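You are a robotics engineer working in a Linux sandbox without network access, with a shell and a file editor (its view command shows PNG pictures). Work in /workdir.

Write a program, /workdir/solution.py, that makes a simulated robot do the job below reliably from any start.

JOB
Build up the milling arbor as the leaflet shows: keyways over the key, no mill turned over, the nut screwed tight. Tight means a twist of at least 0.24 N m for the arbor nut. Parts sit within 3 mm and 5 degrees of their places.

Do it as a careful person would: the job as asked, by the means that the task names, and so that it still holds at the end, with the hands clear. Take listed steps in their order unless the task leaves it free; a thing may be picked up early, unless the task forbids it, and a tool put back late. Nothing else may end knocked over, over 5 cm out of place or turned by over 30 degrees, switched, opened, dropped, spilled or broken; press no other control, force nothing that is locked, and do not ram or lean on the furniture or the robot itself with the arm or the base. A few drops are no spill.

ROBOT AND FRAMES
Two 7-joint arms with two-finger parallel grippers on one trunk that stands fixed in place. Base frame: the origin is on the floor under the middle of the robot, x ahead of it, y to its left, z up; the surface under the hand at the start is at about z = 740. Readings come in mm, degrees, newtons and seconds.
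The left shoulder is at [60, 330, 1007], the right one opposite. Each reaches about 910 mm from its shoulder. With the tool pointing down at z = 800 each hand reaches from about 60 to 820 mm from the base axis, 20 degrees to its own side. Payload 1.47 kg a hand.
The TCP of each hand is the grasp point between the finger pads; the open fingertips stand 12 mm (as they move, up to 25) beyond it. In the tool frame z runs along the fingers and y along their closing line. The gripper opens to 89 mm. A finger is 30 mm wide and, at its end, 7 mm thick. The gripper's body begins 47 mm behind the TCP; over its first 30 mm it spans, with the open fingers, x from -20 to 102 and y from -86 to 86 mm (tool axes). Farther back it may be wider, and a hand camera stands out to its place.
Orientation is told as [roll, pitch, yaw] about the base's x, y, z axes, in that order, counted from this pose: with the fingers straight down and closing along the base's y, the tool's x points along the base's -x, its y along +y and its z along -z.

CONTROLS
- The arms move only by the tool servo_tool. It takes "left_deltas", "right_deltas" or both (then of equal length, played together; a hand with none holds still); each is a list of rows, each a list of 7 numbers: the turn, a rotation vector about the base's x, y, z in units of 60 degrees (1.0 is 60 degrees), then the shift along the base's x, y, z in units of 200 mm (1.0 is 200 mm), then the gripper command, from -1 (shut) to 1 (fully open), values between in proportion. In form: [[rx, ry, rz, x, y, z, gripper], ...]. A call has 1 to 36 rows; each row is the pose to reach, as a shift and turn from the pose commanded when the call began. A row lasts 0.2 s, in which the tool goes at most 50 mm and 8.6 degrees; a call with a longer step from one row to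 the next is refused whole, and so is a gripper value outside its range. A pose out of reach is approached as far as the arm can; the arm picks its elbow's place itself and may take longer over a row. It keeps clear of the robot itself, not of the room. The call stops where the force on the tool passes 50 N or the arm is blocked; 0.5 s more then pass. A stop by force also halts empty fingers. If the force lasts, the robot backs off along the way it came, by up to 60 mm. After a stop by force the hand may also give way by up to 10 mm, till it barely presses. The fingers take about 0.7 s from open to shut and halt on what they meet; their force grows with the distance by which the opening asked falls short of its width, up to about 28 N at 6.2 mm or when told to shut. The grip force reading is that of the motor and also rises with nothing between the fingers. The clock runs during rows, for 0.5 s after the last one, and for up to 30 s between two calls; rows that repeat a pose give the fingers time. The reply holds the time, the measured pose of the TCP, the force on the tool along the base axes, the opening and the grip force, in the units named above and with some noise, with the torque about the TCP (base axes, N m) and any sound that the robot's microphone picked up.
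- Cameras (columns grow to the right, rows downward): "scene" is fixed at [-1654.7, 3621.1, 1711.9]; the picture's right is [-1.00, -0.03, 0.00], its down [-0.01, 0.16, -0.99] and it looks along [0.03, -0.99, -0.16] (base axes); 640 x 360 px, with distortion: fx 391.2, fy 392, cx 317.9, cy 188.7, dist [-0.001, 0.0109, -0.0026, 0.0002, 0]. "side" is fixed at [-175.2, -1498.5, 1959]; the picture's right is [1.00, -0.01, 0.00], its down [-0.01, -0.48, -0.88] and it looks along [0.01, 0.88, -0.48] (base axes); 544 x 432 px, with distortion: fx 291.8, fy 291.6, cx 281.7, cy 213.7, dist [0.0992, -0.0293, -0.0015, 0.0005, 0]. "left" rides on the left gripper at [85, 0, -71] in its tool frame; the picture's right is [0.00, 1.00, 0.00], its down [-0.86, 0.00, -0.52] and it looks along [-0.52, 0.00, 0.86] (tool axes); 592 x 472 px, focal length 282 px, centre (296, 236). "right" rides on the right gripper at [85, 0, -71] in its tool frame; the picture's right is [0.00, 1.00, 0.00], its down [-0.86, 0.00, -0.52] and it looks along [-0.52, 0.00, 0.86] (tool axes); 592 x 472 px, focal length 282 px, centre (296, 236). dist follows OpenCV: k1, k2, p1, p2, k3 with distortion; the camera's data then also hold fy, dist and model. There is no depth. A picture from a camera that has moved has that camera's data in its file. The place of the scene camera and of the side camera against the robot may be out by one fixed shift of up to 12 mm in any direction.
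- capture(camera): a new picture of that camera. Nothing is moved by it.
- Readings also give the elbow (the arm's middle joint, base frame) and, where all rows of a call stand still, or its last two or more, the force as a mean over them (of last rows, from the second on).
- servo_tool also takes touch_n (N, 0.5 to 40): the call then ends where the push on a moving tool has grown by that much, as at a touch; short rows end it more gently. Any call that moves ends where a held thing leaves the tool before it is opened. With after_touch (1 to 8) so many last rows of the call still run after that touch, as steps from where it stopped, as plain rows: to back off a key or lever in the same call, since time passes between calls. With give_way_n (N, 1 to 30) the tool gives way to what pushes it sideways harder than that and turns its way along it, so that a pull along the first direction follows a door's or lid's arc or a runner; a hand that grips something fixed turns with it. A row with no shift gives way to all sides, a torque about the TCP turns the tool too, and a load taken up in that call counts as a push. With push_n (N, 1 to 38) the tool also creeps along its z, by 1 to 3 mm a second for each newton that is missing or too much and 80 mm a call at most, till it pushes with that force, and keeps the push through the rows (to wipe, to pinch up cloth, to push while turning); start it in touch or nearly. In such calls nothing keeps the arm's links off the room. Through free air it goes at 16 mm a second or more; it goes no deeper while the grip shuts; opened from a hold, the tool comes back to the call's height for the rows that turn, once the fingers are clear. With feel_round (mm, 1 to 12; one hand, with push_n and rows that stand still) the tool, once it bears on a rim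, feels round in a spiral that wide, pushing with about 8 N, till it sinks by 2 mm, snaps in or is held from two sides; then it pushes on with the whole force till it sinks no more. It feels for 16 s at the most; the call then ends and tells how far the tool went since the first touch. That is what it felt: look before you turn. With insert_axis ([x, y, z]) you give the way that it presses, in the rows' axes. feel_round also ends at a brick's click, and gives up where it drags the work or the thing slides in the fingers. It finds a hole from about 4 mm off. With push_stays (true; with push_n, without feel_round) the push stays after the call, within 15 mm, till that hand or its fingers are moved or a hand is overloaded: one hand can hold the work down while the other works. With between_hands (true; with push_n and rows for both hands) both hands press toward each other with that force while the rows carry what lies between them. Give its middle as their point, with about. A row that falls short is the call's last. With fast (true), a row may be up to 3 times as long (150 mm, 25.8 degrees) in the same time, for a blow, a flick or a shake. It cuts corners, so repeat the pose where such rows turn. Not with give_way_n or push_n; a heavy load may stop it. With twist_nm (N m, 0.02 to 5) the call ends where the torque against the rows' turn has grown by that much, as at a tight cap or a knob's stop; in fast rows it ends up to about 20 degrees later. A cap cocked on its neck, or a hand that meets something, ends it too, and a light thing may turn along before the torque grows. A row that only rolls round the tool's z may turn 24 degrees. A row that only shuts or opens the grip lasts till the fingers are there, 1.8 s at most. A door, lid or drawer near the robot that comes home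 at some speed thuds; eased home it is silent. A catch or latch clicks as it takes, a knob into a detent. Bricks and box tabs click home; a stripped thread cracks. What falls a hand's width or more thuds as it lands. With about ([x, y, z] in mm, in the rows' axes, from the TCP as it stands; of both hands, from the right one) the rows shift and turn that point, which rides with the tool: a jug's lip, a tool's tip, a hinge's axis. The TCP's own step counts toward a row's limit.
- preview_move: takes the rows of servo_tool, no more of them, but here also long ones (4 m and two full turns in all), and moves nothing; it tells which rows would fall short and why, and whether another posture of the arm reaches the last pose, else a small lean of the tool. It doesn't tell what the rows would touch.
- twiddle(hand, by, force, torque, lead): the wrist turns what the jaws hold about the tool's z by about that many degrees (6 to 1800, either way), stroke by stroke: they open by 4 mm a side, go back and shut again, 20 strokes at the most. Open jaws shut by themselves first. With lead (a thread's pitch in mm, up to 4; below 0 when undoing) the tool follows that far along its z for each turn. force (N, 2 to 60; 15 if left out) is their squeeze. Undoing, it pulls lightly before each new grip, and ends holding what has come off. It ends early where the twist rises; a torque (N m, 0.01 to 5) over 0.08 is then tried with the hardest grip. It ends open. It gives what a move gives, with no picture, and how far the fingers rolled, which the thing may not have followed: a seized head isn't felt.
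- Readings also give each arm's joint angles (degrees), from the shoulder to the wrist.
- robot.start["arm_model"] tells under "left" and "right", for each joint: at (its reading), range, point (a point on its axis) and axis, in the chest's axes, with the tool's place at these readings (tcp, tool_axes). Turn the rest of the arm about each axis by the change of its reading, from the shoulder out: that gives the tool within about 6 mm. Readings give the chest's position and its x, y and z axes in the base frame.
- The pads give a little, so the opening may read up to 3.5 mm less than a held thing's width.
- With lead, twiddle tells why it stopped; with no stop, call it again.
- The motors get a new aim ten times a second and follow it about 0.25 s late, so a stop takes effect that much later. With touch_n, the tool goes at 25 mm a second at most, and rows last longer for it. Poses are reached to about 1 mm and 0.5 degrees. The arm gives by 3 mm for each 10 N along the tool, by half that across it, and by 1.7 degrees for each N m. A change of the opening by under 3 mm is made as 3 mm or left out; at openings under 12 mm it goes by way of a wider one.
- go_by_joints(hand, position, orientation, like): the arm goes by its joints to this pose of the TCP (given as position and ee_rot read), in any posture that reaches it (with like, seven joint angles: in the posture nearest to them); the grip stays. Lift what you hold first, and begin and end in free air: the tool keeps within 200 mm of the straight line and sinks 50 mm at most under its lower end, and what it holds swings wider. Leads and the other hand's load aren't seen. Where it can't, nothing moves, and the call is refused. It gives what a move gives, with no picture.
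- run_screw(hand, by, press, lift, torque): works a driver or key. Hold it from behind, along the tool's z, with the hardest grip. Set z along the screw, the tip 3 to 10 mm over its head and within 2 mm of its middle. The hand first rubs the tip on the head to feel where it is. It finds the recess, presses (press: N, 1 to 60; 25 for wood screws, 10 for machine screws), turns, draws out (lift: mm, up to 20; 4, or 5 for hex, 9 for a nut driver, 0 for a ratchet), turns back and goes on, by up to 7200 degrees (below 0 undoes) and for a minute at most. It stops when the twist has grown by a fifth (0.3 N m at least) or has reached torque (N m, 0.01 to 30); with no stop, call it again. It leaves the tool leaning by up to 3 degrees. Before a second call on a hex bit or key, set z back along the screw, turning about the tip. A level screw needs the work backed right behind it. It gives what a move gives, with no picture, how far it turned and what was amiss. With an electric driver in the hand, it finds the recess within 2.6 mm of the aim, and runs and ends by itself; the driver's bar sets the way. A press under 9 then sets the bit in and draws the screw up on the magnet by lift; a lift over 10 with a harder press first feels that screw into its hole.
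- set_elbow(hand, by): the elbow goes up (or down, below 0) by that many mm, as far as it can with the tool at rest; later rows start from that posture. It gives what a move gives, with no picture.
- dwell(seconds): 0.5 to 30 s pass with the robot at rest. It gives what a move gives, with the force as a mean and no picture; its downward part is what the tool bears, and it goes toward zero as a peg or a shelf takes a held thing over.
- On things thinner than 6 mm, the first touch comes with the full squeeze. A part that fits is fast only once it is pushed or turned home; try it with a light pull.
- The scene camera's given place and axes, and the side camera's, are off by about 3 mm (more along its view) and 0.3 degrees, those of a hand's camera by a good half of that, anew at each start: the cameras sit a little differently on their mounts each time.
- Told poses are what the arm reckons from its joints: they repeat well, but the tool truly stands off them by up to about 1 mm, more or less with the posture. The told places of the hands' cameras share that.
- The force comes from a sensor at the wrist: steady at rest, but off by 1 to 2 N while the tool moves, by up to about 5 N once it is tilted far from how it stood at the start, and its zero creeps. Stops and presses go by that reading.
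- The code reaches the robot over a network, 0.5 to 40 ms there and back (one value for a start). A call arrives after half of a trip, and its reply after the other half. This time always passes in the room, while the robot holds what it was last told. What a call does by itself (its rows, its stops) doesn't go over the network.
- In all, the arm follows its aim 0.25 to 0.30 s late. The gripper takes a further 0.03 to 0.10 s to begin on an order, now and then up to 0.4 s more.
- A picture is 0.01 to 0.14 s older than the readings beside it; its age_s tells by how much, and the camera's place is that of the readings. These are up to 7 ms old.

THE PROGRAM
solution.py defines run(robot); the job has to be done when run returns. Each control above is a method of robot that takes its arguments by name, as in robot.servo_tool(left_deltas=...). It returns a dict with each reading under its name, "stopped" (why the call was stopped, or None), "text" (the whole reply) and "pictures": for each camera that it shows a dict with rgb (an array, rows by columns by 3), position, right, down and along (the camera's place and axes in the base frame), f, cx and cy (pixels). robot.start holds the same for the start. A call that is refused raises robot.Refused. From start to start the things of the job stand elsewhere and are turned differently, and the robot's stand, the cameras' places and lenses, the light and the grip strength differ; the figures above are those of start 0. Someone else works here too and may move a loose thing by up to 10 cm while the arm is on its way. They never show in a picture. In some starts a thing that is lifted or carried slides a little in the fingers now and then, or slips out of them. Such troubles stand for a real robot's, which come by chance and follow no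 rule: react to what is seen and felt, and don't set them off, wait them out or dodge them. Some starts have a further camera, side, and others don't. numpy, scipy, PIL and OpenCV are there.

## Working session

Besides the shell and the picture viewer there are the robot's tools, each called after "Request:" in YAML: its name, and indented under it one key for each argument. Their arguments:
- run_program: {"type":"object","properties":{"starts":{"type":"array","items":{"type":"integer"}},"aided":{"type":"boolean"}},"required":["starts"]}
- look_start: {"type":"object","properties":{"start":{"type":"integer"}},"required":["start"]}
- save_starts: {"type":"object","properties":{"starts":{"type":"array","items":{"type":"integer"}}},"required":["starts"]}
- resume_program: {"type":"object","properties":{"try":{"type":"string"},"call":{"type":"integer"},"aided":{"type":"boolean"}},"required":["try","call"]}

Start 0 reads:
time_s: 0.0
left_position: [380.0, 93.7, 1177.0]
left_ee_rot: [0.0, -0.1, 0.1]
left_force: [0.0, 0.0, 0.0]
left_wrist_torque: [0.0, 0.0, 0.0]
left_gripper_width: 88.8
left_finger_force: 0.1
left_joint angles: [42.3, -11.9, -4.9, 94.7, -1.1, 97.1, -142.5]
left_elbow: [56.2, 339.1, 1304.0]
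right_position: [334.8, -201.4, 1167.1]
right_ee_rot: [0.0, 0.0, 0.1]
right_force: [0.0, 0.0, 0.0]
right_wrist_torque: [0.0, 0.0, 0.0]
right_gripper_width: 88.8
right_finger_force: 0.1
right_joint angles: [69.1, -35.6, -26.5, 110.8, -15.3, 101.4, -136.2]
right_elbow: [35.1, -462.0, 1272.8]
chest position: [-0.1, -0.0, 1006.9]
chest axes: [[1.0, 0.0004, 0.0], [-0.0004, 1.0, 0.0], [0.0, 0.0, 1.0]]
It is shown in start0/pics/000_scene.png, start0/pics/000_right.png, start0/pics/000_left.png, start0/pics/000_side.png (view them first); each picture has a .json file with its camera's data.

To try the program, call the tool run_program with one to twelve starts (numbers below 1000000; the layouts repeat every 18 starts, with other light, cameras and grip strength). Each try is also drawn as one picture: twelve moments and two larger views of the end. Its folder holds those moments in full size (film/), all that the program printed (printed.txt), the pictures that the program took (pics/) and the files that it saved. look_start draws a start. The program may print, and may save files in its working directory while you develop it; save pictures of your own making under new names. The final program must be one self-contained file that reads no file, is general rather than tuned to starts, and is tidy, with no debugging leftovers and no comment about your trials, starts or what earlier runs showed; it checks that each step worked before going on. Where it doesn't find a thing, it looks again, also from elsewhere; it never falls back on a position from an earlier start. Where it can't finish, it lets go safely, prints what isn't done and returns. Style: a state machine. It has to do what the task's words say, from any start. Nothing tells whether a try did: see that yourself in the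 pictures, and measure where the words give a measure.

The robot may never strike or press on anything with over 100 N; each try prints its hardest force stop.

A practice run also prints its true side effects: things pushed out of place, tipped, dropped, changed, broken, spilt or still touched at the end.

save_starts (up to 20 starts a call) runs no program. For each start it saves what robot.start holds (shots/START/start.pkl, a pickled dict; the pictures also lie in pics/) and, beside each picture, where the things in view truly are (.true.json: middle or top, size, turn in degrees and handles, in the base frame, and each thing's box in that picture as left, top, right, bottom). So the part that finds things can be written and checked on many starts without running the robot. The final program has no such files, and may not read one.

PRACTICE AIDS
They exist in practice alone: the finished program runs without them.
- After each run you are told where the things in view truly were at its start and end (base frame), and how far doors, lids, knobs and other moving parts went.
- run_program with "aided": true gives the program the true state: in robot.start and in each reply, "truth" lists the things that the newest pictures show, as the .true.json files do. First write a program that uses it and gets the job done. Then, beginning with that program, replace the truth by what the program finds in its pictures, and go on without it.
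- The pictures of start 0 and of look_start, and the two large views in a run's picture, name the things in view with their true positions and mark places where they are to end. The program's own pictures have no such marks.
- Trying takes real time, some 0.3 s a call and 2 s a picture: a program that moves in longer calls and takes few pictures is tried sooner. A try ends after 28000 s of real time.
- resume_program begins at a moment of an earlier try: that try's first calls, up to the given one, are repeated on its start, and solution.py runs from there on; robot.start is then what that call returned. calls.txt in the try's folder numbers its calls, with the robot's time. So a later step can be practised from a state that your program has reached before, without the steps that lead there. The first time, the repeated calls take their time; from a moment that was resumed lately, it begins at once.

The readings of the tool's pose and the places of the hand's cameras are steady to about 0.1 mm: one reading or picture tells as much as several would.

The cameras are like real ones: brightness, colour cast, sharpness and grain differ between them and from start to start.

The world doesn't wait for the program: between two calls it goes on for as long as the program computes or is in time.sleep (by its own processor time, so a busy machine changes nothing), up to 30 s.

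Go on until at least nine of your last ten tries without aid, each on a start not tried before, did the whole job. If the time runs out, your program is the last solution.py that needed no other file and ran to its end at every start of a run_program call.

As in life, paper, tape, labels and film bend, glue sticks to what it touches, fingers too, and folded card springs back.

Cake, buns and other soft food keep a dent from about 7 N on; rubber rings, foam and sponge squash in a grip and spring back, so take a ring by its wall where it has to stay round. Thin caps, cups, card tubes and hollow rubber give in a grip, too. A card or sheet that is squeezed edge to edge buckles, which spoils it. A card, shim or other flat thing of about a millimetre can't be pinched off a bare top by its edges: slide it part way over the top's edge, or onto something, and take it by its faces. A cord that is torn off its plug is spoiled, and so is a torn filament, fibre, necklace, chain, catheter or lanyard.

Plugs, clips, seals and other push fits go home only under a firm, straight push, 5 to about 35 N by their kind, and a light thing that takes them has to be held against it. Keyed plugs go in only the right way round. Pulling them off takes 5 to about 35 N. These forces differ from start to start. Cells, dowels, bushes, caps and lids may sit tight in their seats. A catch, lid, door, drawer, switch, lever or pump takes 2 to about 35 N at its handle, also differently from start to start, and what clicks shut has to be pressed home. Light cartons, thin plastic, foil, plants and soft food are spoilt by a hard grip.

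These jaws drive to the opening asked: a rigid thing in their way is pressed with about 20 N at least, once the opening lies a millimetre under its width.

```bash
cd /workdir; ls -laR . | head -50; for f in start0/pics/*.json; do echo $f; cat $f; echo; done
```

```text
.:
total 16
drwxr-xr-x  4 agent agent 4096 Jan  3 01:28 .
drwxr-xr-x 22 root  root  4096 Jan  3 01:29 ..
drwxr-xr-x  2 agent agent 4096 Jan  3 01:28 pics
drwxr-xr-x  3 agent agent 4096 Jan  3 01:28 start0

./pics:
total 8
drwxr-xr-x 2 agent agent 4096 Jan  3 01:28 .
drwxr-xr-x 4 agent agent 4096 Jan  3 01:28 ..

./start0:
total 12
drwxr-xr-x 3 agent agent 4096 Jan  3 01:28 .
drwxr-xr-x 4 agent agent 4096 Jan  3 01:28 ..
drwxr-xr-x 2 agent agent 4096 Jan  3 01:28 pics

./start0/pics:
total 1316
drwxr-xr-x 2 agent agent   4096 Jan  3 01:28 .
drwxr-xr-x 3 agent agent   4096 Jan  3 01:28 ..
-rw-r--r-- 1 agent agent    192 Jan  1  1970 000_left.json
-rw-r--r-- 1 agent agent 317419 Jan  1  1970 000_left.png
-rw-r--r-- 1 agent agent    194 Jan  1  1970 000_right.json
-rw-r--r-- 1 agent agent 394594 Jan  1  1970 000_right.png
-rw-r--r-- 1 agent agent    278 Jan  1  1970 000_scene.json
-rw-r--r-- 1 agent agent 272855 Jan  1  1970 000_scene.png
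-rw-r--r-- 1 agent agent    277 Jan  1  1970 000_side.json
-rw-r--r-- 1 agent agent 331208 Jan  1  1970 000_side.png
start0/pics/000_left.json
{"position": [294.0, 93.6, 1247.3], "right": [0.0008, 1.0, 0.0022], "down": [0.8558, -0.0018, 0.5174], "along": [0.5174, 0.0014, -0.8558], "f": 282.5, "cx": 296.0, "cy": 236.0, "age_s": 0.022}
start0/pics/000_right.json
{"position": [249.9, -202.4, 1237.1], "right": [-0.0003, 1.0, 0.0021], "down": [0.8565, -0.0008, 0.5162], "along": [0.5162, 0.002, -0.8565], "f": 282.5, "cx": 296.0, "cy": 236.0, "age_s": 0.022}
start0/pics/000_scene.json
{"position": [-1654.7, 3621.1, 1711.9], "right": [-0.9994, -0.0336, 0.0], "down": [-0.0053, 0.1585, -0.9873], "along": [0.0332, -0.9868, -0.1586], "f": 391.2, "cx": 317.9, "cy": 188.7, "fy": 392.0, "dist": [-0.001, 0.0109, -0.0026, 0.0002, 0], "model": "radial", "age_s": 0.112}
start0/pics/000_side.json
{"position": [-175.2, -1498.5, 1959.0], "right": [0.9999, -0.0132, 0.0], "down": [-0.0063, -0.4795, -0.8775], "along": [0.0116, 0.8775, -0.4795], "f": 291.8, "cx": 281.7, "cy": 213.7, "fy": 291.6, "dist": [0.0992, -0.0293, -0.0015, 0.0005, 0], "model": "radial", "age_s": 0.12}
```

View /workdir/start0/pics/000_scene.png

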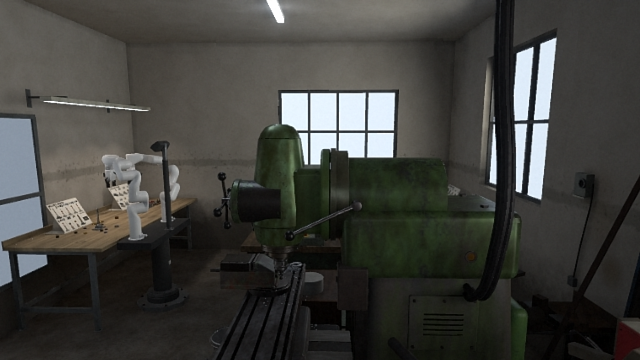

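View /workdir/start0/pics/000_right.png

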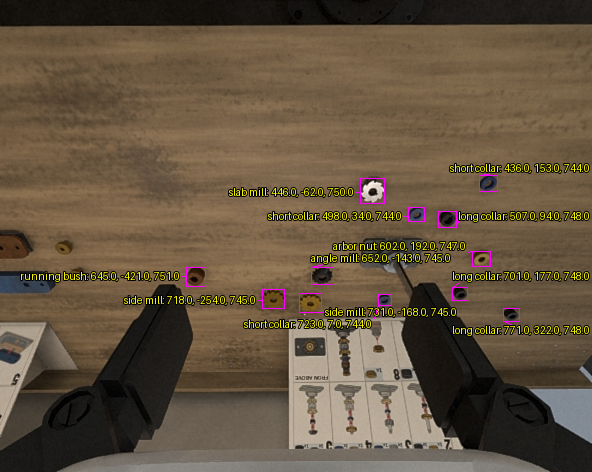

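View /workdir/start0/pics/000_left.png

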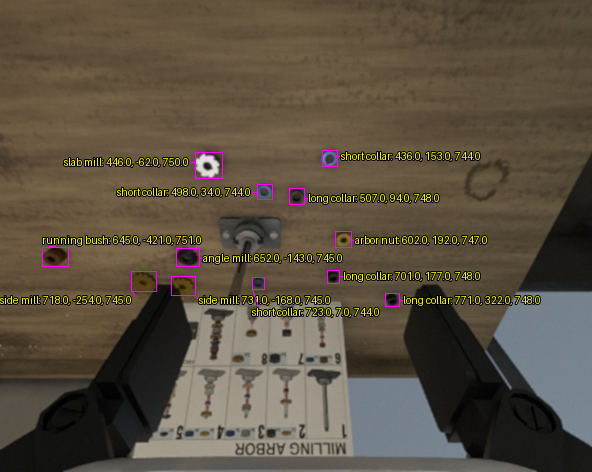

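View /workdir/start0/pics/000_side.png

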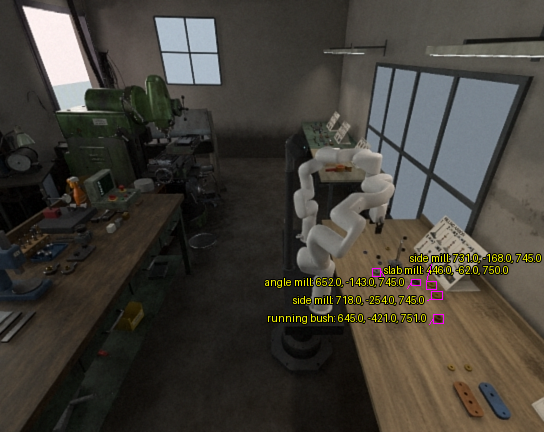

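Request:
save_starts:
  starts: [0,1,2,3,4,5,6,7,8,9,10,11,12,13,14,15,16,17]

```text
shots/0: start.pkl, pics/000_scene.true.json, pics/000_right.true.json, pics/000_left.true.json, pics/000_side.true.json
shots/1: start.pkl, pics/000_scene.true.json, pics/000_right.true.json, pics/000_left.true.json, pics/000_side.true.json
shots/2: start.pkl, pics/000_scene.true.json, pics/000_right.true.json, pics/000_left.true.json, pics/000_side.true.json
shots/3: start.pkl, pics/000_scene.true.json, pics/000_right.true.json, pics/000_left.true.json, pics/000_side.true.json
shots/4: start.pkl, pics/000_scene.true.json, pics/000_right.true.json, pics/000_left.true.json, pics/000_side.true.json
shots/5: start.pkl, pics/000_scene.true.json, pics/000_right.true.json, pics/000_left.true.json, pics/000_side.true.json
shots/6: start.pkl, pics/000_scene.true.json, pics/000_right.true.json, pics/000_left.true.json, pics/000_side.true.json
shots/7: start.pkl, pics/000_scene.true.json, pics/000_right.true.json, pics/000_left.true.json, pics/000_side.true.json
shots/8: start.pkl, pics/000_scene.true.json, pics/000_right.true.json, pics/000_left.true.json, pics/000_side.true.json
shots/9: start.pkl, pics/000_scene.true.json, pics/000_right.true.json, pics/000_left.true.json, pics/000_side.true.json
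shots/10: start.pkl, pics/000_scene.true.json, pics/000_right.true.json, pics/000_left.true.json, pics/000_side.true.json
shots/11: start.pkl, pics/000_scene.true.json, pics/000_right.true.json, pics/000_left.true.json, pics/000_side.true.json
shots/12: start.pkl, pics/000_scene.true.json, pics/000_right.true.json, pics/000_left.true.json, pics/000_side.true.json
shots/13: start.pkl, pics/000_scene.true.json, pics/000_right.true.json, pics/000_left.true.json, pics/000_side.true.json
shots/14: start.pkl, pics/000_scene.true.json, pics/000_right.true.json, pics/000_left.true.json, pics/000_side.true.json
shots/15: start.pkl, pics/000_scene.true.json, pics/000_right.true.json, pics/000_left.true.json, pics/000_side.true.json
shots/16: start.pkl, pics/000_scene.true.json, pics/000_right.true.json, pics/000_left.true.json, pics/000_side.true.json
shots/17: start.pkl, pics/000_scene.true.json, pics/000_right.true.json, pics/000_left.true.json, pics/000_side.true.json
```

```bash
cd /workdir; ls -R shots | head -40; ls pics | head; nproc; free -g; python3 -c "import cv2, scipy, numpy; print(cv2.__version__, scipy.__version__, numpy.__version__)"; python3 --version; pip list 2>/dev/null | head -50
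```

```text
shots:
0
1
10
11
12
13
14
15
16
17
2
3
4
5
6
7
8
9

shots/0:
pics
start.pkl

shots/0/pics:
000_left.json
000_left.png
000_left.true.json
000_right.json
000_right.png
000_right.true.json
000_scene.json
000_scene.png
000_scene.true.json
000_side.json
000_side.png
000_side.true.json

shots/1:
pics
2
               total        used        free      shared  buff/cache   available
Mem:               3           0           3           0           0           3
Swap:              0           0           0
4.12.0 1.16.1 2.3.5
Python 3.13.15
```

```bash
cd /workdir; cat shots/0/pics/000_left.true.json; echo; python3 -c "
import pickle
d=pickle.load(open('shots/0/start.pkl','rb'))
for k,v in d.items():
    if k=='pictures':
        for c,p in v.items(): print(c,{a:(b if a!='rgb' else b.shape) for a,b in p.items()})
    else: print(k,v)
"
```

```text
{"time_s": 0.0, "things": [{"name": "long collar", "centre": [701.0, 177.0, 748.0], "size": [27.0, 27.0, 16.0], "yaw": 25.0, "tilt": 0, "foot_top_z": [740.0, 756.0], "box": [327, 270, 339, 283]}, {"name": "side mill", "centre": [718.0, -254.0, 745.0], "size": [52.0, 52.0, 10.0], "yaw": -160.0, "tilt": 0, "foot_top_z": [740.0, 750.0], "box": [131, 271, 156, 291]}, {"name": "short collar", "centre": [436.0, 153.0, 744.0], "size": [27.0, 27.0, 9.0], "yaw": 65.0, "tilt": 0, "foot_top_z": [740.0, 749.0], "box": [322, 150, 337, 166]}, {"name": "slab mill", "centre": [446.0, -62.0, 750.0], "size": [42.0, 42.0, 20.0], "yaw": 153.0, "tilt": 0, "foot_top_z": [740.0, 760.0], "box": [195, 152, 222, 178]}, {"name": "short collar", "centre": [498.0, 34.0, 744.0], "size": [27.0, 27.0, 9.0], "yaw": -45.0, "tilt": 0, "foot_top_z": [740.0, 749.0], "box": [257, 184, 272, 199]}, {"name": "side mill", "centre": [731.0, -168.0, 745.0], "size":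 [52.0, 52.0, 10.0], "yaw": 152.0, "tilt": 0, "foot_top_z": [740.0, 750.0], "box": [171, 276, 195, 295]}, {"name": "long collar", "centre": [507.0, 94.0, 748.0], "size": [27.0, 27.0, 16.0], "yaw": -115.0, "tilt": 0, "foot_top_z": [740.0, 756.0], "box": [289, 188, 304, 204]}, {"name": "angle mill", "centre": [652.0, -143.0, 745.0], "size": [48.0, 48.0, 11.0], "yaw": -175.0, "tilt": 0, "foot_top_z": [740.0, 751.0], "box": [176, 248, 199, 266]}, {"name": "short collar", "centre": [723.0, 7.0, 744.0], "size": [27.0, 27.0, 9.0], "yaw": -46.0, "tilt": 0, "foot_top_z": [740.0, 749.0], "box": [252, 277, 264, 289]}, {"name": "running bush", "centre": [645.0, -421.0, 751.0], "size": [36.0, 36.0, 22.0], "yaw": -14.0, "tilt": 0, "foot_top_z": [740.0, 762.0], "box": [42, 247, 68, 266]}, {"name": "long collar", "centre": [771.0, 322.0, 748.0], "size": [27.0, 27.0, 16.0], "yaw": -4.0, "tilt": 0, "foot_top_z": [740.0, 756.0], "box": [385, 293, 399, 306]}, {"name": "arbor nut", "centre": [602.0, 192.0, 747.0], "size": [32.0, 32.0, 14.0], "yaw": -124.0, "tilt": 0, "foot_top_z": [740.0, 754.0], "box": [335, 231, 351, 247]}]}
stopped None
text time_s: 0.0
left_position: [380.0, 93.7, 1177.0]
left_ee_rot: [0.0, -0.1, 0.1]
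left_force: [0.0, 0.0, 0.0]
left_wrist_torque: [0.0, 0.0, 0.0]
left_gripper_width: 88.8
left_finger_force: 0.1
left_joint angles: [42.3, -11.9, -4.9, 94.7, -1.1, 97.1, -142.5]
left_elbow: [56.2, 339.1, 1304.0]
right_position: [334.8, -201.4, 1167.1]
right_ee_rot: [0.0, 0.0, 0.1]
right_force: [0.0, 0.0, 0.0]
right_wrist_torque: [0.0, 0.0, 0.0]
right_gripper_width: 88.8
right_finger_force: 0.1
right_joint angles: [69.1, -35.6, -26.5, 110.8, -15.3, 101.4, -136.2]
right_elbow: [35.1, -462.0, 1272.8]
chest position: [-0.1, -0.0, 1006.9]
chest axes: [[1.0, 0.0004, 0.0], [-0.0004, 1.0, 0.0], [0.0, 0.0, 1.0]]
time_s 0.0
left_position [380.0, 93.7, 1177.0]
left_ee_rot [0.0, -0.1, 0.1]
left_force [0.0, 0.0, 0.0]
left_wrist_torque [0.0, 0.0, 0.0]
left_gripper_width 88.8
left_finger_force 0.1
left_joint angles [42.3, -11.9, -4.9, 94.7, -1.1, 97.1, -142.5]
left_elbow [56.2, 339.1, 1304.0]
right_position [334.8, -201.4, 1167.1]
right_ee_rot [0.0, 0.0, 0.1]
right_force [0.0, 0.0, 0.0]
right_wrist_torque [0.0, 0.0, 0.0]
right_gripper_width 88.8
right_finger_force 0.1
right_joint angles [69.1, -35.6, -26.5, 110.8, -15.3, 101.4, -136.2]
right_elbow [35.1, -462.0, 1272.8]
chest position [-0.1, -0.0, 1006.9]
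chest axes [[1.0, 0.0004, 0.0], [-0.0004, 1.0, 0.0], [0.0, 0.0, 1.0]]
scene {'position': array([-1654.7,  3621.1,  1711.9]), 'right': array([-0.9994, -0.0336,  0.    ]), 'down': array([-0.0053,  0.1585, -0.9873]), 'along': array([ 0.0332, -0.9868, -0.1586]), 'f': 391.2, 'cx': 317.9, 'cy': 188.7, 'fy': 392.0, 'dist': array([-0.001 ,  0.0109, -0.0026,  0.0002,  0.    ]), 'model': 'radial', 'age_s': 0.112, 'rgb': (360, 640, 3)}
right {'position': array([ 249.9, -202.4, 1237.1]), 'right': array([-3.0e-04,  1.0e+00,  2.1e-03]), 'down': array([ 8.565e-01, -8.000e-04,  5.162e-01]), 'along': array([ 0.5162,  0.002 , -0.8565]), 'f': 282.5, 'cx': 296.0, 'cy': 236.0, 'age_s': 0.022, 'rgb': (472, 592, 3)}
left {'position': array([ 294. ,   93.6, 1247.3]), 'right': array([8.0e-04, 1.0e+00, 2.2e-03]), 'down': array([ 0.8558, -0.0018,  0.5174]), 'along': array([ 0.5174,  0.0014, -0.8558]), 'f': 282.5, 'cx': 296.0, 'cy': 236.0, 'age_s': 0.022, 'rgb': (472, 592, 3)}
side {'position': array([ -175.2, -1498.5,  1959. ]), 'right': array([ 0.9999, -0.0132,  0.    ]), 'down': array([-0.0063, -0.4795, -0.8775]), 'along': array([ 0.0116,  0.8775, -0.4795]), 'f': 291.8, 'cx': 281.7, 'cy': 213.7, 'fy': 291.6, 'dist': array([ 0.0992, -0.0293, -0.0015,  0.0005,  0.    ]), 'model': 'radial', 'age_s': 0.12, 'rgb': (432, 544, 3)}
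arm_model {'left': {'at': [42.34, -11.86, -4.87, 94.72, -1.08, 97.07, -142.53], 'range': [[-175.0, 175.0], [-116.0, 118.0], [-175.0, 175.0], [-3.0, 181.0], [-175.0, 175.0], [-95.0, 178.0], [-175.0, 175.0]], 'point': [[60.0, 330.0, 0.0], [60.0, 330.0, 0.0], [15.5, 370.6, 286.7], [56.3, 339.4, 297.5], [319.4, 139.6, 416.7], [319.4, 139.6, 416.7], [379.8, 93.5, 319.8]], 'axis': [[0.0, 0.0, -1.0], [0.6735, 0.7392, 0.0], [0.152, -0.1385, -0.9786], [0.6097, 0.7924, -0.0175], [-0.7878, 0.6034, -0.1236], [0.6079, 0.794, 0.0013], [-0.0012, -0.0007, 1.0]], 'slides': [False, False, False, False, False, False, False], 'tcp': [380.0, 93.6, 170.0], 'tool_axes': [[-1.0, -0.0006, -0.0012], [-0.0006, 1.0, 0.0007], [0.0012, 0.0007, -1.0]]}, 'right': {'at': [69.1, -35.58, -26.52, 110.75, -15.34, 101.43, -136.21], 'range': [[-175.0, 175.0], [-116.0, 118.0], [-175.0, 175.0], [-3.0, 181.0], [-175.0, 175.0], [-95.0, 178.0], [-175.0, 175.0]], 'point': [[60.0, -330.0, 0.0], [60.0, -330.0, 0.0], [-0.8, -489.3, 238.3], [34.7, -461.9, 265.6], [280.2, -254.3, 406.9], [280.2, -254.3, 406.9], [335.0, -201.6, 309.9]], 'axis': [[0.0, 0.0, 1.0], [-0.9342, 0.3568, 0.0], [-0.2076, -0.5435, 0.8133], [-0.7063, 0.6585, 0.2598], [0.7064, 0.6793, 0.1986], [-0.6932, 0.7207, 0.0006], [-0.0001, 0.0008, -1.0]], 'slides': [False, False, False, False, False, False, False], 'tcp': [335.0, -201.5, 160.1], 'tool_axes': [[-1.0, -0.0018, 0.0001], [-0.0018, 1.0, 0.0008], [-0.0001, 0.0008, -1.0]]}}
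```

```bash
cd /workdir; mkdir -p view; python3 -c "
import pickle,json,cv2,numpy as np
for s in range(18):
    d=pickle.load(open(f'shots/{s}/start.pkl','rb'))
    th={}
    for c in ['left','right','side','scene']:
        try:
            t=json.load(open(f'shots/{s}/pics/000_{c}.true.json'))
        except: continue
        for x in t['things']: th[(x['name'],tuple(x['centre']))]=x
    print('start',s,d['left_position'],d['left_ee_rot'],d['right_position'],d['right_ee_rot'],list(d['pictures']))
    for k in sorted(th): print('    ',k,th[k]['size'],th[k]['yaw'],th[k]['tilt'],th[k]['foot_top_z'])
" | head -150
python3 -c "
import pickle,cv2,numpy as np
for g in range(3):
    ims=[]
    for s in range(g*6,g*6+6):
        d=pickle.load(open(f'/workdir/shots/{s}/start.pkl','rb'))
        im=d['pictures']['left']['rgb'][::-1,::-1,::-1].copy()
        cv2.putText(im,str(s),(10,30),0,1,(0,255,255),2)
        ims.append(im)
    cv2.imwrite(f'/workdir/view/starts{g}.png',np.vstack([np.hstack(ims[:3]),np.hstack(ims[3:])]))
"
```

```text
start 0 [380.0, 93.7, 1177.0] [0.0, -0.1, 0.1] [334.8, -201.4, 1167.1] [0.0, 0.0, 0.1] ['scene', 'right', 'left', 'side']
     ('angle mill', (652.0, -143.0, 745.0)) [48.0, 48.0, 11.0] -175.0 0 [740.0, 751.0]
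     ('arbor nut', (602.0, 192.0, 747.0)) [32.0, 32.0, 14.0] -124.0 0 [740.0, 754.0]
     ('long collar', (507.0, 94.0, 748.0)) [27.0, 27.0, 16.0] -115.0 0 [740.0, 756.0]
     ('long collar', (701.0, 177.0, 748.0)) [27.0, 27.0, 16.0] 25.0 0 [740.0, 756.0]
     ('long collar', (771.0, 322.0, 748.0)) [27.0, 27.0, 16.0] -4.0 0 [740.0, 756.0]
     ('running bush', (645.0, -421.0, 751.0)) [36.0, 36.0, 22.0] -14.0 0 [740.0, 762.0]
     ('short collar', (436.0, 153.0, 744.0)) [27.0, 27.0, 9.0] 65.0 0 [740.0, 749.0]
     ('short collar', (498.0, 34.0, 744.0)) [27.0, 27.0, 9.0] -45.0 0 [740.0, 749.0]
     ('short collar', (723.0, 7.0, 744.0)) [27.0, 27.0, 9.0] -46.0 0 [740.0, 749.0]
     ('side mill', (718.0, -254.0, 745.0)) [52.0, 52.0, 10.0] -160.0 0 [740.0, 750.0]
     ('side mill', (731.0, -168.0, 745.0)) [52.0, 52.0, 10.0] 152.0 0 [740.0, 750.0]
     ('slab mill', (446.0, -62.0, 750.0)) [42.0, 42.0, 20.0] 153.0 0 [740.0, 760.0]
start 1 [362.7, 287.5, 1134.8] [0.0, 0.0, 0.1] [389.5, -36.4, 1200.5] [0.0, 0.0, 0.1] ['scene', 'right', 'left', 'side']
     ('angle mill', (462.0, 210.0, 745.0)) [48.0, 48.0, 11.0] 37.0 0 [740.0, 751.0]
     ('arbor nut', (470.0, 485.0, 747.0)) [32.0, 32.0, 14.0] -131.0 0 [740.0, 754.0]
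     ('long collar', (416.0, 366.0, 748.0)) [27.0, 27.0, 16.0] -177.0 0 [740.0, 756.0]
     ('long collar', (642.0, 447.0, 748.0)) [27.0, 27.0, 16.0] 102.0 0 [740.0, 756.0]
     ('long collar', (734.0, 369.0, 748.0)) [27.0, 27.0, 16.0] 96.0 0 [740.0, 756.0]
     ('running bush', (647.0, 49.0, 751.0)) [36.0, 36.0, 22.0] 76.0 0 [740.0, 762.0]
     ('short collar', (555.0, 270.0, 744.0)) [27.0, 27.0, 9.0] 25.0 0 [740.0, 749.0]
     ('short collar', (673.0, 152.0, 744.0)) [27.0, 27.0, 9.0] 144.0 0 [740.0, 749.0]
     ('short collar', (745.0, 490.0, 744.0)) [27.0, 27.0, 9.0] -146.0 0 [740.0, 749.0]
     ('side mill', (661.0, 299.0, 745.0)) [52.0, 52.0, 10.0] 5.0 0 [740.0, 750.0]
     ('side mill', (723.0, 64.0, 745.0)) [52.0, 52.0, 10.0] -137.0 0 [740.0, 750.0]
     ('slab mill', (554.0, -4.0, 750.0)) [42.0, 42.0, 20.0] 71.0 0 [740.0, 760.0]
start 2 [362.6, 148.4, 1171.7] [0.0, 0.0, 0.0] [356.7, -161.5, 1147.3] [0.0, 0.0, 0.1] ['scene', 'right', 'left', 'side']
     ('angle mill', (516.0, -120.0, 745.0)) [48.0, 48.0, 11.0] -150.0 0 [740.0, 751.0]
     ('arbor nut', (622.0, 186.0, 747.0)) [32.0, 32.0, 14.0] -147.0 0 [740.0, 754.0]
     ('long collar', (489.0, 352.0, 748.0)) [27.0, 27.0, 16.0] 96.0 0 [740.0, 756.0]
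     ('long collar', (707.0, 312.0, 748.0)) [27.0, 27.0, 16.0] 37.0 0 [740.0, 756.0]
     ('long collar', (714.0, 126.0, 748.0)) [27.0, 27.0, 16.0] 0.0 0 [740.0, 756.0]
     ('running bush', (545.0, -411.0, 751.0)) [36.0, 36.0, 22.0] -23.0 0 [740.0, 762.0]
     ('short collar', (386.0, 48.0, 744.0)) [27.0, 27.0, 9.0] 143.0 0 [740.0, 749.0]
     ('short collar', (482.0, 69.0, 744.0)) [27.0, 27.0, 9.0] -128.0 0 [740.0, 749.0]
     ('short collar', (780.0, 256.0, 744.0)) [27.0, 27.0, 9.0] -17.0 0 [740.0, 749.0]
     ('side mill', (694.0, -401.0, 745.0)) [52.0, 52.0, 10.0] -85.0 0 [740.0, 750.0]
     ('side mill', (714.0, -60.0, 745.0)) [52.0, 52.0, 10.0] 100.0 0 [740.0, 750.0]
     ('slab mill', (449.0, -3.0, 750.0)) [42.0, 42.0, 20.0] 52.0 0 [740.0, 760.0]
start 3 [374.0, 114.3, 1161.7] [-0.1, 0.0, 0.0] [335.5, -201.3, 1186.5] [0.0, -0.1, 0.1] ['scene', 'right', 'left', 'side']
     ('angle mill', (487.0, -238.0, 745.0)) [48.0, 48.0, 11.0] 92.0 0 [740.0, 751.0]
     ('arbor nut', (671.0, 303.0, 747.0)) [32.0, 32.0, 14.0] -65.0 0 [740.0, 754.0]
     ('long collar', (452.0, 91.0, 748.0)) [27.0, 27.0, 16.0] -94.0 0 [740.0, 756.0]
     ('long collar', (455.0, -117.0, 748.0)) [27.0, 27.0, 16.0] 117.0 0 [740.0, 756.0]
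     ('long collar', (544.0, 292.0, 748.0)) [27.0, 27.0, 16.0] 110.0 0 [740.0, 756.0]
     ('running bush', (611.0, -227.0, 751.0)) [36.0, 36.0, 22.0] 160.0 0 [740.0, 762.0]
     ('short collar', (544.0, 223.0, 744.0)) [27.0, 27.0, 9.0] -20.0 0 [740.0, 749.0]
     ('short collar', (708.0, -60.0, 744.0)) [27.0, 27.0, 9.0] 151.0 0 [740.0, 749.0]
     ('short collar', (738.0, 166.0, 744.0)) [27.0, 27.0, 9.0] -20.0 0 [740.0, 749.0]
     ('side mill', (431.0, -366.0, 745.0)) [52.0, 52.0, 10.0] 50.0 0 [740.0, 750.0]
     ('side mill', (768.0, -408.0, 745.0)) [52.0, 52.0, 10.0] 84.0 0 [740.0, 750.0]
     ('slab mill', (591.0, -330.0, 750.0)) [42.0, 42.0, 20.0] 48.0 0 [740.0, 760.0]
start 4 [391.0, 19.6, 1153.1] [0.0, 0.0, 0.1] [318.1, -227.7, 1173.5] [0.0, 0.0, 0.1] ['scene', 'right', 'left', 'side']
     ('angle mill', (758.0, -469.0, 745.0)) [48.0, 48.0, 11.0] 168.0 0 [740.0, 751.0]
     ('arbor nut', (662.0, 44.0, 747.0)) [32.0, 32.0, 14.0] 27.0 0 [740.0, 754.0]
     ('long collar', (455.0, 77.0, 748.0)) [27.0, 27.0, 16.0] -24.0 0 [740.0, 756.0]
     ('long collar', (620.0, 165.0, 748.0)) [27.0, 27.0, 16.0] 99.0 0 [740.0, 756.0]
     ('running bush', (689.0, -347.0, 751.0)) [36.0, 36.0, 22.0] 55.0 0 [740.0, 762.0]
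     ('short collar', (511.0, 113.0, 744.0)) [27.0, 27.0, 9.0] 174.0 0 [740.0, 749.0]
     ('short collar', (634.0, -97.0, 744.0)) [27.0, 27.0, 9.0] 133.0 0 [740.0, 749.0]
     ('short collar', (745.0, -158.0, 744.0)) [27.0, 27.0, 9.0] -116.0 0 [740.0, 749.0]
     ('side mill', (507.0, -374.0, 745.0)) [52.0, 52.0, 10.0] -138.0 0 [740.0, 750.0]
     ('side mill', (577.0, -543.0, 745.0)) [52.0, 52.0, 10.0] -42.0 0 [740.0, 750.0]
     ('slab mill', (676.0, -277.0, 750.0)) [42.0, 42.0, 20.0] 165.0 0 [740.0, 760.0]
start 5 [336.1, 201.5, 1212.8] [0.1, 0.1, 0.1] [373.5, -117.9, 1189.0] [0.0, 0.0, 0.0] ['scene', 'right', 'left', 'side']
     ('angle mill', (489.0, -102.0, 745.0)) [48.0, 48.0, 11.0] -136.0 0 [740.0, 751.0]
     ('arbor nut', (707.0, 307.0, 747.0)) [32.0, 32.0, 14.0] -2.0 0 [740.0, 754.0]
     ('long collar', (495.0, 417.0, 748.0)) [27.0, 27.0, 16.0] 16.0 0 [740.0, 756.0]
     ('long collar', (509.0, 206.0, 748.0)) [27.0, 27.0, 16.0] -30.0 0 [740.0, 756.0]
     ('long collar', (703.0, 237.0, 748.0)) [27.0, 27.0, 16.0] -35.0 0 [740.0, 756.0]
     ('running bush', (656.0, -203.0, 751.0)) [36.0, 36.0, 22.0] 102.0 0 [740.0, 762.0]
     ('short collar', (520.0, 135.0, 744.0)) [27.0, 27.0, 9.0] 82.0 0 [740.0, 749.0]
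     ('short collar', (731.0, 163.0, 744.0)) [27.0, 27.0, 9.0] -49.0 0 [740.0, 749.0]
     ('short collar', (757.0, 94.0, 744.0)) [27.0, 27.0, 9.0] -113.0 0 [740.0, 749.0]
     ('side mill', (519.0, 14.0, 745.0)) [52.0, 52.0, 10.0] 9.0 0 [740.0, 750.0]
     ('side mill', (734.0, -82.0, 745.0)) [52.0, 52.0, 10.0] -151.0 0 [740.0, 750.0]
     ('slab mill', (494.0, -213.0, 750.0)) [42.0, 42.0, 20.0] 81.0 0 [740.0, 760.0]
start 6 [346.3, 183.3, 1196.8] [0.0, -0.1, 0.1] [387.5, -58.4, 1230.6] [0.0, -0.2, -0.1] ['scene', 'right', 'left', 'side']
     ('angle mill', (566.0, 254.0, 745.0)) [48.0, 48.0, 11.0] 115.0 0 [740.0, 751.0]
     ('arbor nut', (437.0, 547.0, 747.0)) [32.0, 32.0, 14.0] 155.0 0 [740.0, 754.0]
     ('long collar', (429.0, 275.0, 748.0)) [27.0, 27.0, 16.0] 139.0 0 [740.0, 756.0]
     ('long collar', (594.0, 425.0, 748.0)) [27.0, 27.0, 16.0] 89.0 0 [740.0, 756.0]
     ('long collar', (687.0, 107.0, 748.0)) [27.0, 27.0, 16.0] 86.0 0 [740.0, 756.0]
     ('running bush', (379.0, -94.0, 751.0)) [36.0, 36.0, 22.0] 133.0 0 [740.0, 762.0]
     ('short collar', (492.0, 492.0, 744.0)) [27.0, 27.0, 9.0] -123.0 0 [740.0, 749.0]
     ('short collar', (657.0, 315.0, 744.0)) [27.0, 27.0, 9.0] -100.0 0 [740.0, 749.0]
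     ('short collar', (701.0, 258.0, 744.0)) [27.0, 27.0, 9.0] -55.0 0 [740.0, 749.0]
     ('side mill', (604.0, -1.0, 745.0)) [52.0, 52.0, 10.0] -5.0 0 [740.0, 750.0]
     ('side mill', (680.0, -123.0, 745.0)) [52.0, 52.0, 10.0] 87.0 0 [740.0, 750.0]
     ('slab mill', (570.0, -132.0, 750.0)) [42.0, 42.0, 20.0] 100.0 0 [740.0, 760.0]
start 7 [324.3, 220.3, 1140.2] [0.1, -0.1, 0.0] [485.2, -94.6, 1126.2] [0.0, 0.0, 0.1] ['scene', 'right', 'left', 'side']
     ('angle mill', (501.0, -76.0, 745.0)) [48.0, 48.0, 11.0] 86.0 0 [740.0, 751.0]
     ('arbor nut', (679.0, 431.0, 747.0)) [32.0, 32.0, 14.0] -154.0 0 [740.0, 754.0]
     ('long collar', (600.0, 342.0, 748.0)) [27.0, 27.0, 16.0] 169.0 0 [740.0, 756.0]
     ('long collar', (694.0, 298.0, 748.0)) [27.0, 27.0, 16.0] -138.0 0 [740.0, 756.0]
     ('long collar', (719.0, 228.0, 748.0)) [27.0, 27.0, 16.0] -154.0 0 [740.0, 756.0]
     ('running bush', (759.0, -91.0, 751.0)) [36.0, 36.0, 22.0] 145.0 0 [740.0, 762.0]
     ('short collar', (567.0, 288.0, 744.0)) [27.0, 27.0, 9.0] 4.0 0 [740.0, 749.0]
     ('short collar', (637.0, 259.0, 744.0)) [27.0, 27.0, 9.0] -1.0 0 [740.0, 749.0]
     ('short collar', (788.0, 439.0, 744.0)) [27.0, 27.0, 9.0] -121.0 0 [740.0, 749.0]
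     ('side mill', (603.0, -23.0, 745.0)) [52.0, 52.0, 10.0] 108.0 0 [740.0, 750.0]
     ('side mill', (769.0, 55.0, 745.0)) [52.0, 52.0, 10.0] 87.0 0 [740.0, 750.0]
     ('slab mill', (619.0, -218.0, 750.0)) [42.0, 42.0, 20.0] 153.0 0 [740.0, 760.0]
start 8 [358.1, 158.8, 1219.4] [-0.1, -0.1, 0.1] [354.7, -167.8, 1192.4] [0.0, 0.0, 0.0] ['scene', 'right', 'left', 'side']
     ('angle mill', (500.0, 109.0, 745.0)) [48.0, 48.0, 11.0] -35.0 0 [740.0, 751.0]
     ('arbor nut', (565.0, 384.0, 747.0)) [32.0, 32.0, 14.0] 64.0 0 [740.0, 754.0]
     ('long collar', (553.0, -49.0, 748.0)) [27.0, 27.0, 16.0] 132.0 0 [740.0, 756.0]
     ('long collar', (653.0, -46.0, 748.0)) [27.0, 27.0, 16.0] -105.0 0 [740.0, 756.0]
     ('long collar', (684.0, 240.0, 748.0)) [27.0, 27.0, 16.0] -116.0 0 [740.0, 756.0]
     ('running bush', (564.0, -125.0, 751.0)) [36.0, 36.0, 22.0] -15.0 0 [740.0, 762.0]
     ('short collar', (520.0, 298.0, 744.0)) [27.0, 27.0, 9.0] 67.0 0 [740.0, 749.0]
     ('short collar', (605.0, 199.0, 744.0)) [27.0, 27.0, 9.0] 38.0 0 [740.0, 749.0]
     ('short collar', (695.0, 153.0, 744.0)) [27.0, 27.0, 9.0] -137.0 0 [740.0, 749.0]
     ('side mill', (617.0, -255.0, 745.0)) [52.0, 52.0, 10.0] 57.0 0 [740.0, 750.0]
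     ('side mill', (716.0, -91.0, 745.0)) [52.0, 52.0, 10.0] 101.0 0 [740.0, 750.0]
     ('slab mill', (729.0, 30.0, 750.0)) [42.0, 42.0, 20.0] -88.0 0 [740.0, 760.0]
start 9 [360.6, 152.5, 1163.8] [0.0, 0.0, 0.0] [366.7, -136.9, 1183.2] [-0.1, 0.0, 0.0] ['scene', 'right', 'left', 'side']
     ('angle mill', (610.0, -90.0, 745.0)) [48.0, 48.0, 11.0] -88.0 0 [740.0, 751.0]
     ('arbor nut', (594.0, 288.0, 747.0)) [32.0, 32.0, 14.0] -39.0 0 [740.0, 754.0]
     ('long collar', (465.0, 385.0, 748.0)) [27.0, 27.0, 16.0] 163.0 0 [740.0, 756.0]
     ('long collar', (605.0, 176.0, 748.0)) [27.0, 27.0, 16.0] 138.0 0 [740.0, 756.0]
     ('long collar', (676.0, 100.0, 748.0)) [27.0, 27.0, 16.0] -147.0 0 [740.0, 756.0]
     ('running bush', (520.0, -297.0, 751.0)) [36.0, 36.0, 22.0] 85.0 0 [740.0, 762.0]
     ('short collar', (505.0, 115.0, 744.0)) [27.0, 27.0, 9.0] 60.0 0 [740.0, 749.0]
     ('short collar', (638.0, 394.0, 744.0)) [27.0, 27.0, 9.0] -154.0 0 [740.0, 749.0]
     ('short collar', (664.0, 217.0, 744.0)) [27.0, 27.0, 9.0] 57.0 0 [740.0, 749.0]
     ('side mill', (436.0, 65.0, 745.0)) [52.0, 52.0, 10.0] 114.0 0 [740.0, 750.0]
     ('side mill', (457.0, -97.0, 745.0)) [52.0, 52.0, 10.0] -141.0 0 [740.0, 750.0]
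     ('slab mill', (747.0, -144.0, 750.0)) [42.0, 42.0, 20.0] -96.0 0 [740.0, 760.0]
start 10 [340.3, 194.9, 1196.4] [0.0, -0.2, 0.2] [374.9, -111.5, 1177.9] [0.1, 0.0, 0.1] ['scene', 'right', 'left', 'side']
     ('angle mill', (653.0, -154.0, 745.0)) [48.0, 48.0, 11.0] -164.0 0 [740.0, 751.0]
     ('arbor nut', (554.0, 207.0, 747.0)) [32.0, 32.0, 14.0] 7.0 0 [740.0, 754.0]
     ('long collar', (446.0, 237.0, 748.0)) [27.0, 27.0, 16.0] 47.0 0 [740.0, 756.0]
     ('long collar', (546.0, 414.0, 748.0)) [27.0, 27.0, 16.0] -55.0 0 [740.0, 756.0]
     ('long collar', (639.0, 483.0, 748.0)) [27.0, 27.0, 16.0] -126.0 0 [740.0, 756.0]
     ('running bush', (770.0, -149.0, 751.0)) [36.0, 36.0, 22.0] 3.0 0 [740.0, 762.0]
     ('short collar', (541.0, 311.0, 744.0)) [27.0, 27.0, 9.0] -18.0 0 [740.0, 749.0]
     ('short collar', (633.0, 328.0, 744.0)) [27.0, 27.0, 9.0] 70.0 0 [740.0, 749.0]
     ('short collar', (682.0, 110.0, 744.0)) [27.0, 27.0, 9.0] 119.0 0 [740.0, 749.0]
     ('side mill', (570.0, -115.0, 745.0)) [52.0, 52.0, 10.0] -67.0 0 [740.0, 750.0]
     ('side mill', (664.0, 183.0, 745.0)) [52.0, 52.0, 10.0] 18.0 0 [740.0, 750.0]
     ('slab mill', (632.0, -271.0, 750.0)) [42.0, 42.0, 20.0] -13.0 0 [740.0, 760.0]
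start 11 [361.0, 150.5, 1228.0] [0.1, -0.1, 0.0] [354.7, -165.2, 1226.1] [0.0, 0.0, 0.1] ['scene', 'right', 'left', 'side']
     ('angle mill', (613.0, -8.0, 745.0)) [48.0, 48.0, 11.0] -8.0 0 [740.0, 751.0]
     ('arbor nut', (597.0, 370.0, 747.0)) [32.0, 32.0, 14.0] -88.0 0 [740.0, 754.0]
     ('long collar', (562.0, 151.0, 748.0)) [27.0, 27.0, 16.0] -125.0 0 [740.0, 756.0]
     ('long collar', (628.0, 230.0, 748.0)) [27.0, 27.0, 16.0] -139.0 0 [740.0, 756.0]
     ('long collar', (686.0, 9.0, 748.0)) [27.0, 27.0, 16.0] -53.0 0 [740.0, 756.0]
     ('running bush', (405.0, -88.0, 751.0)) [36.0, 36.0, 22.0] 160.0 0 [740.0, 762.0]
     ('short collar', (587.0, 460.0, 744.0)) [27.0, 27.0, 9.0] 24.0 0 [740.0, 749.0]
```

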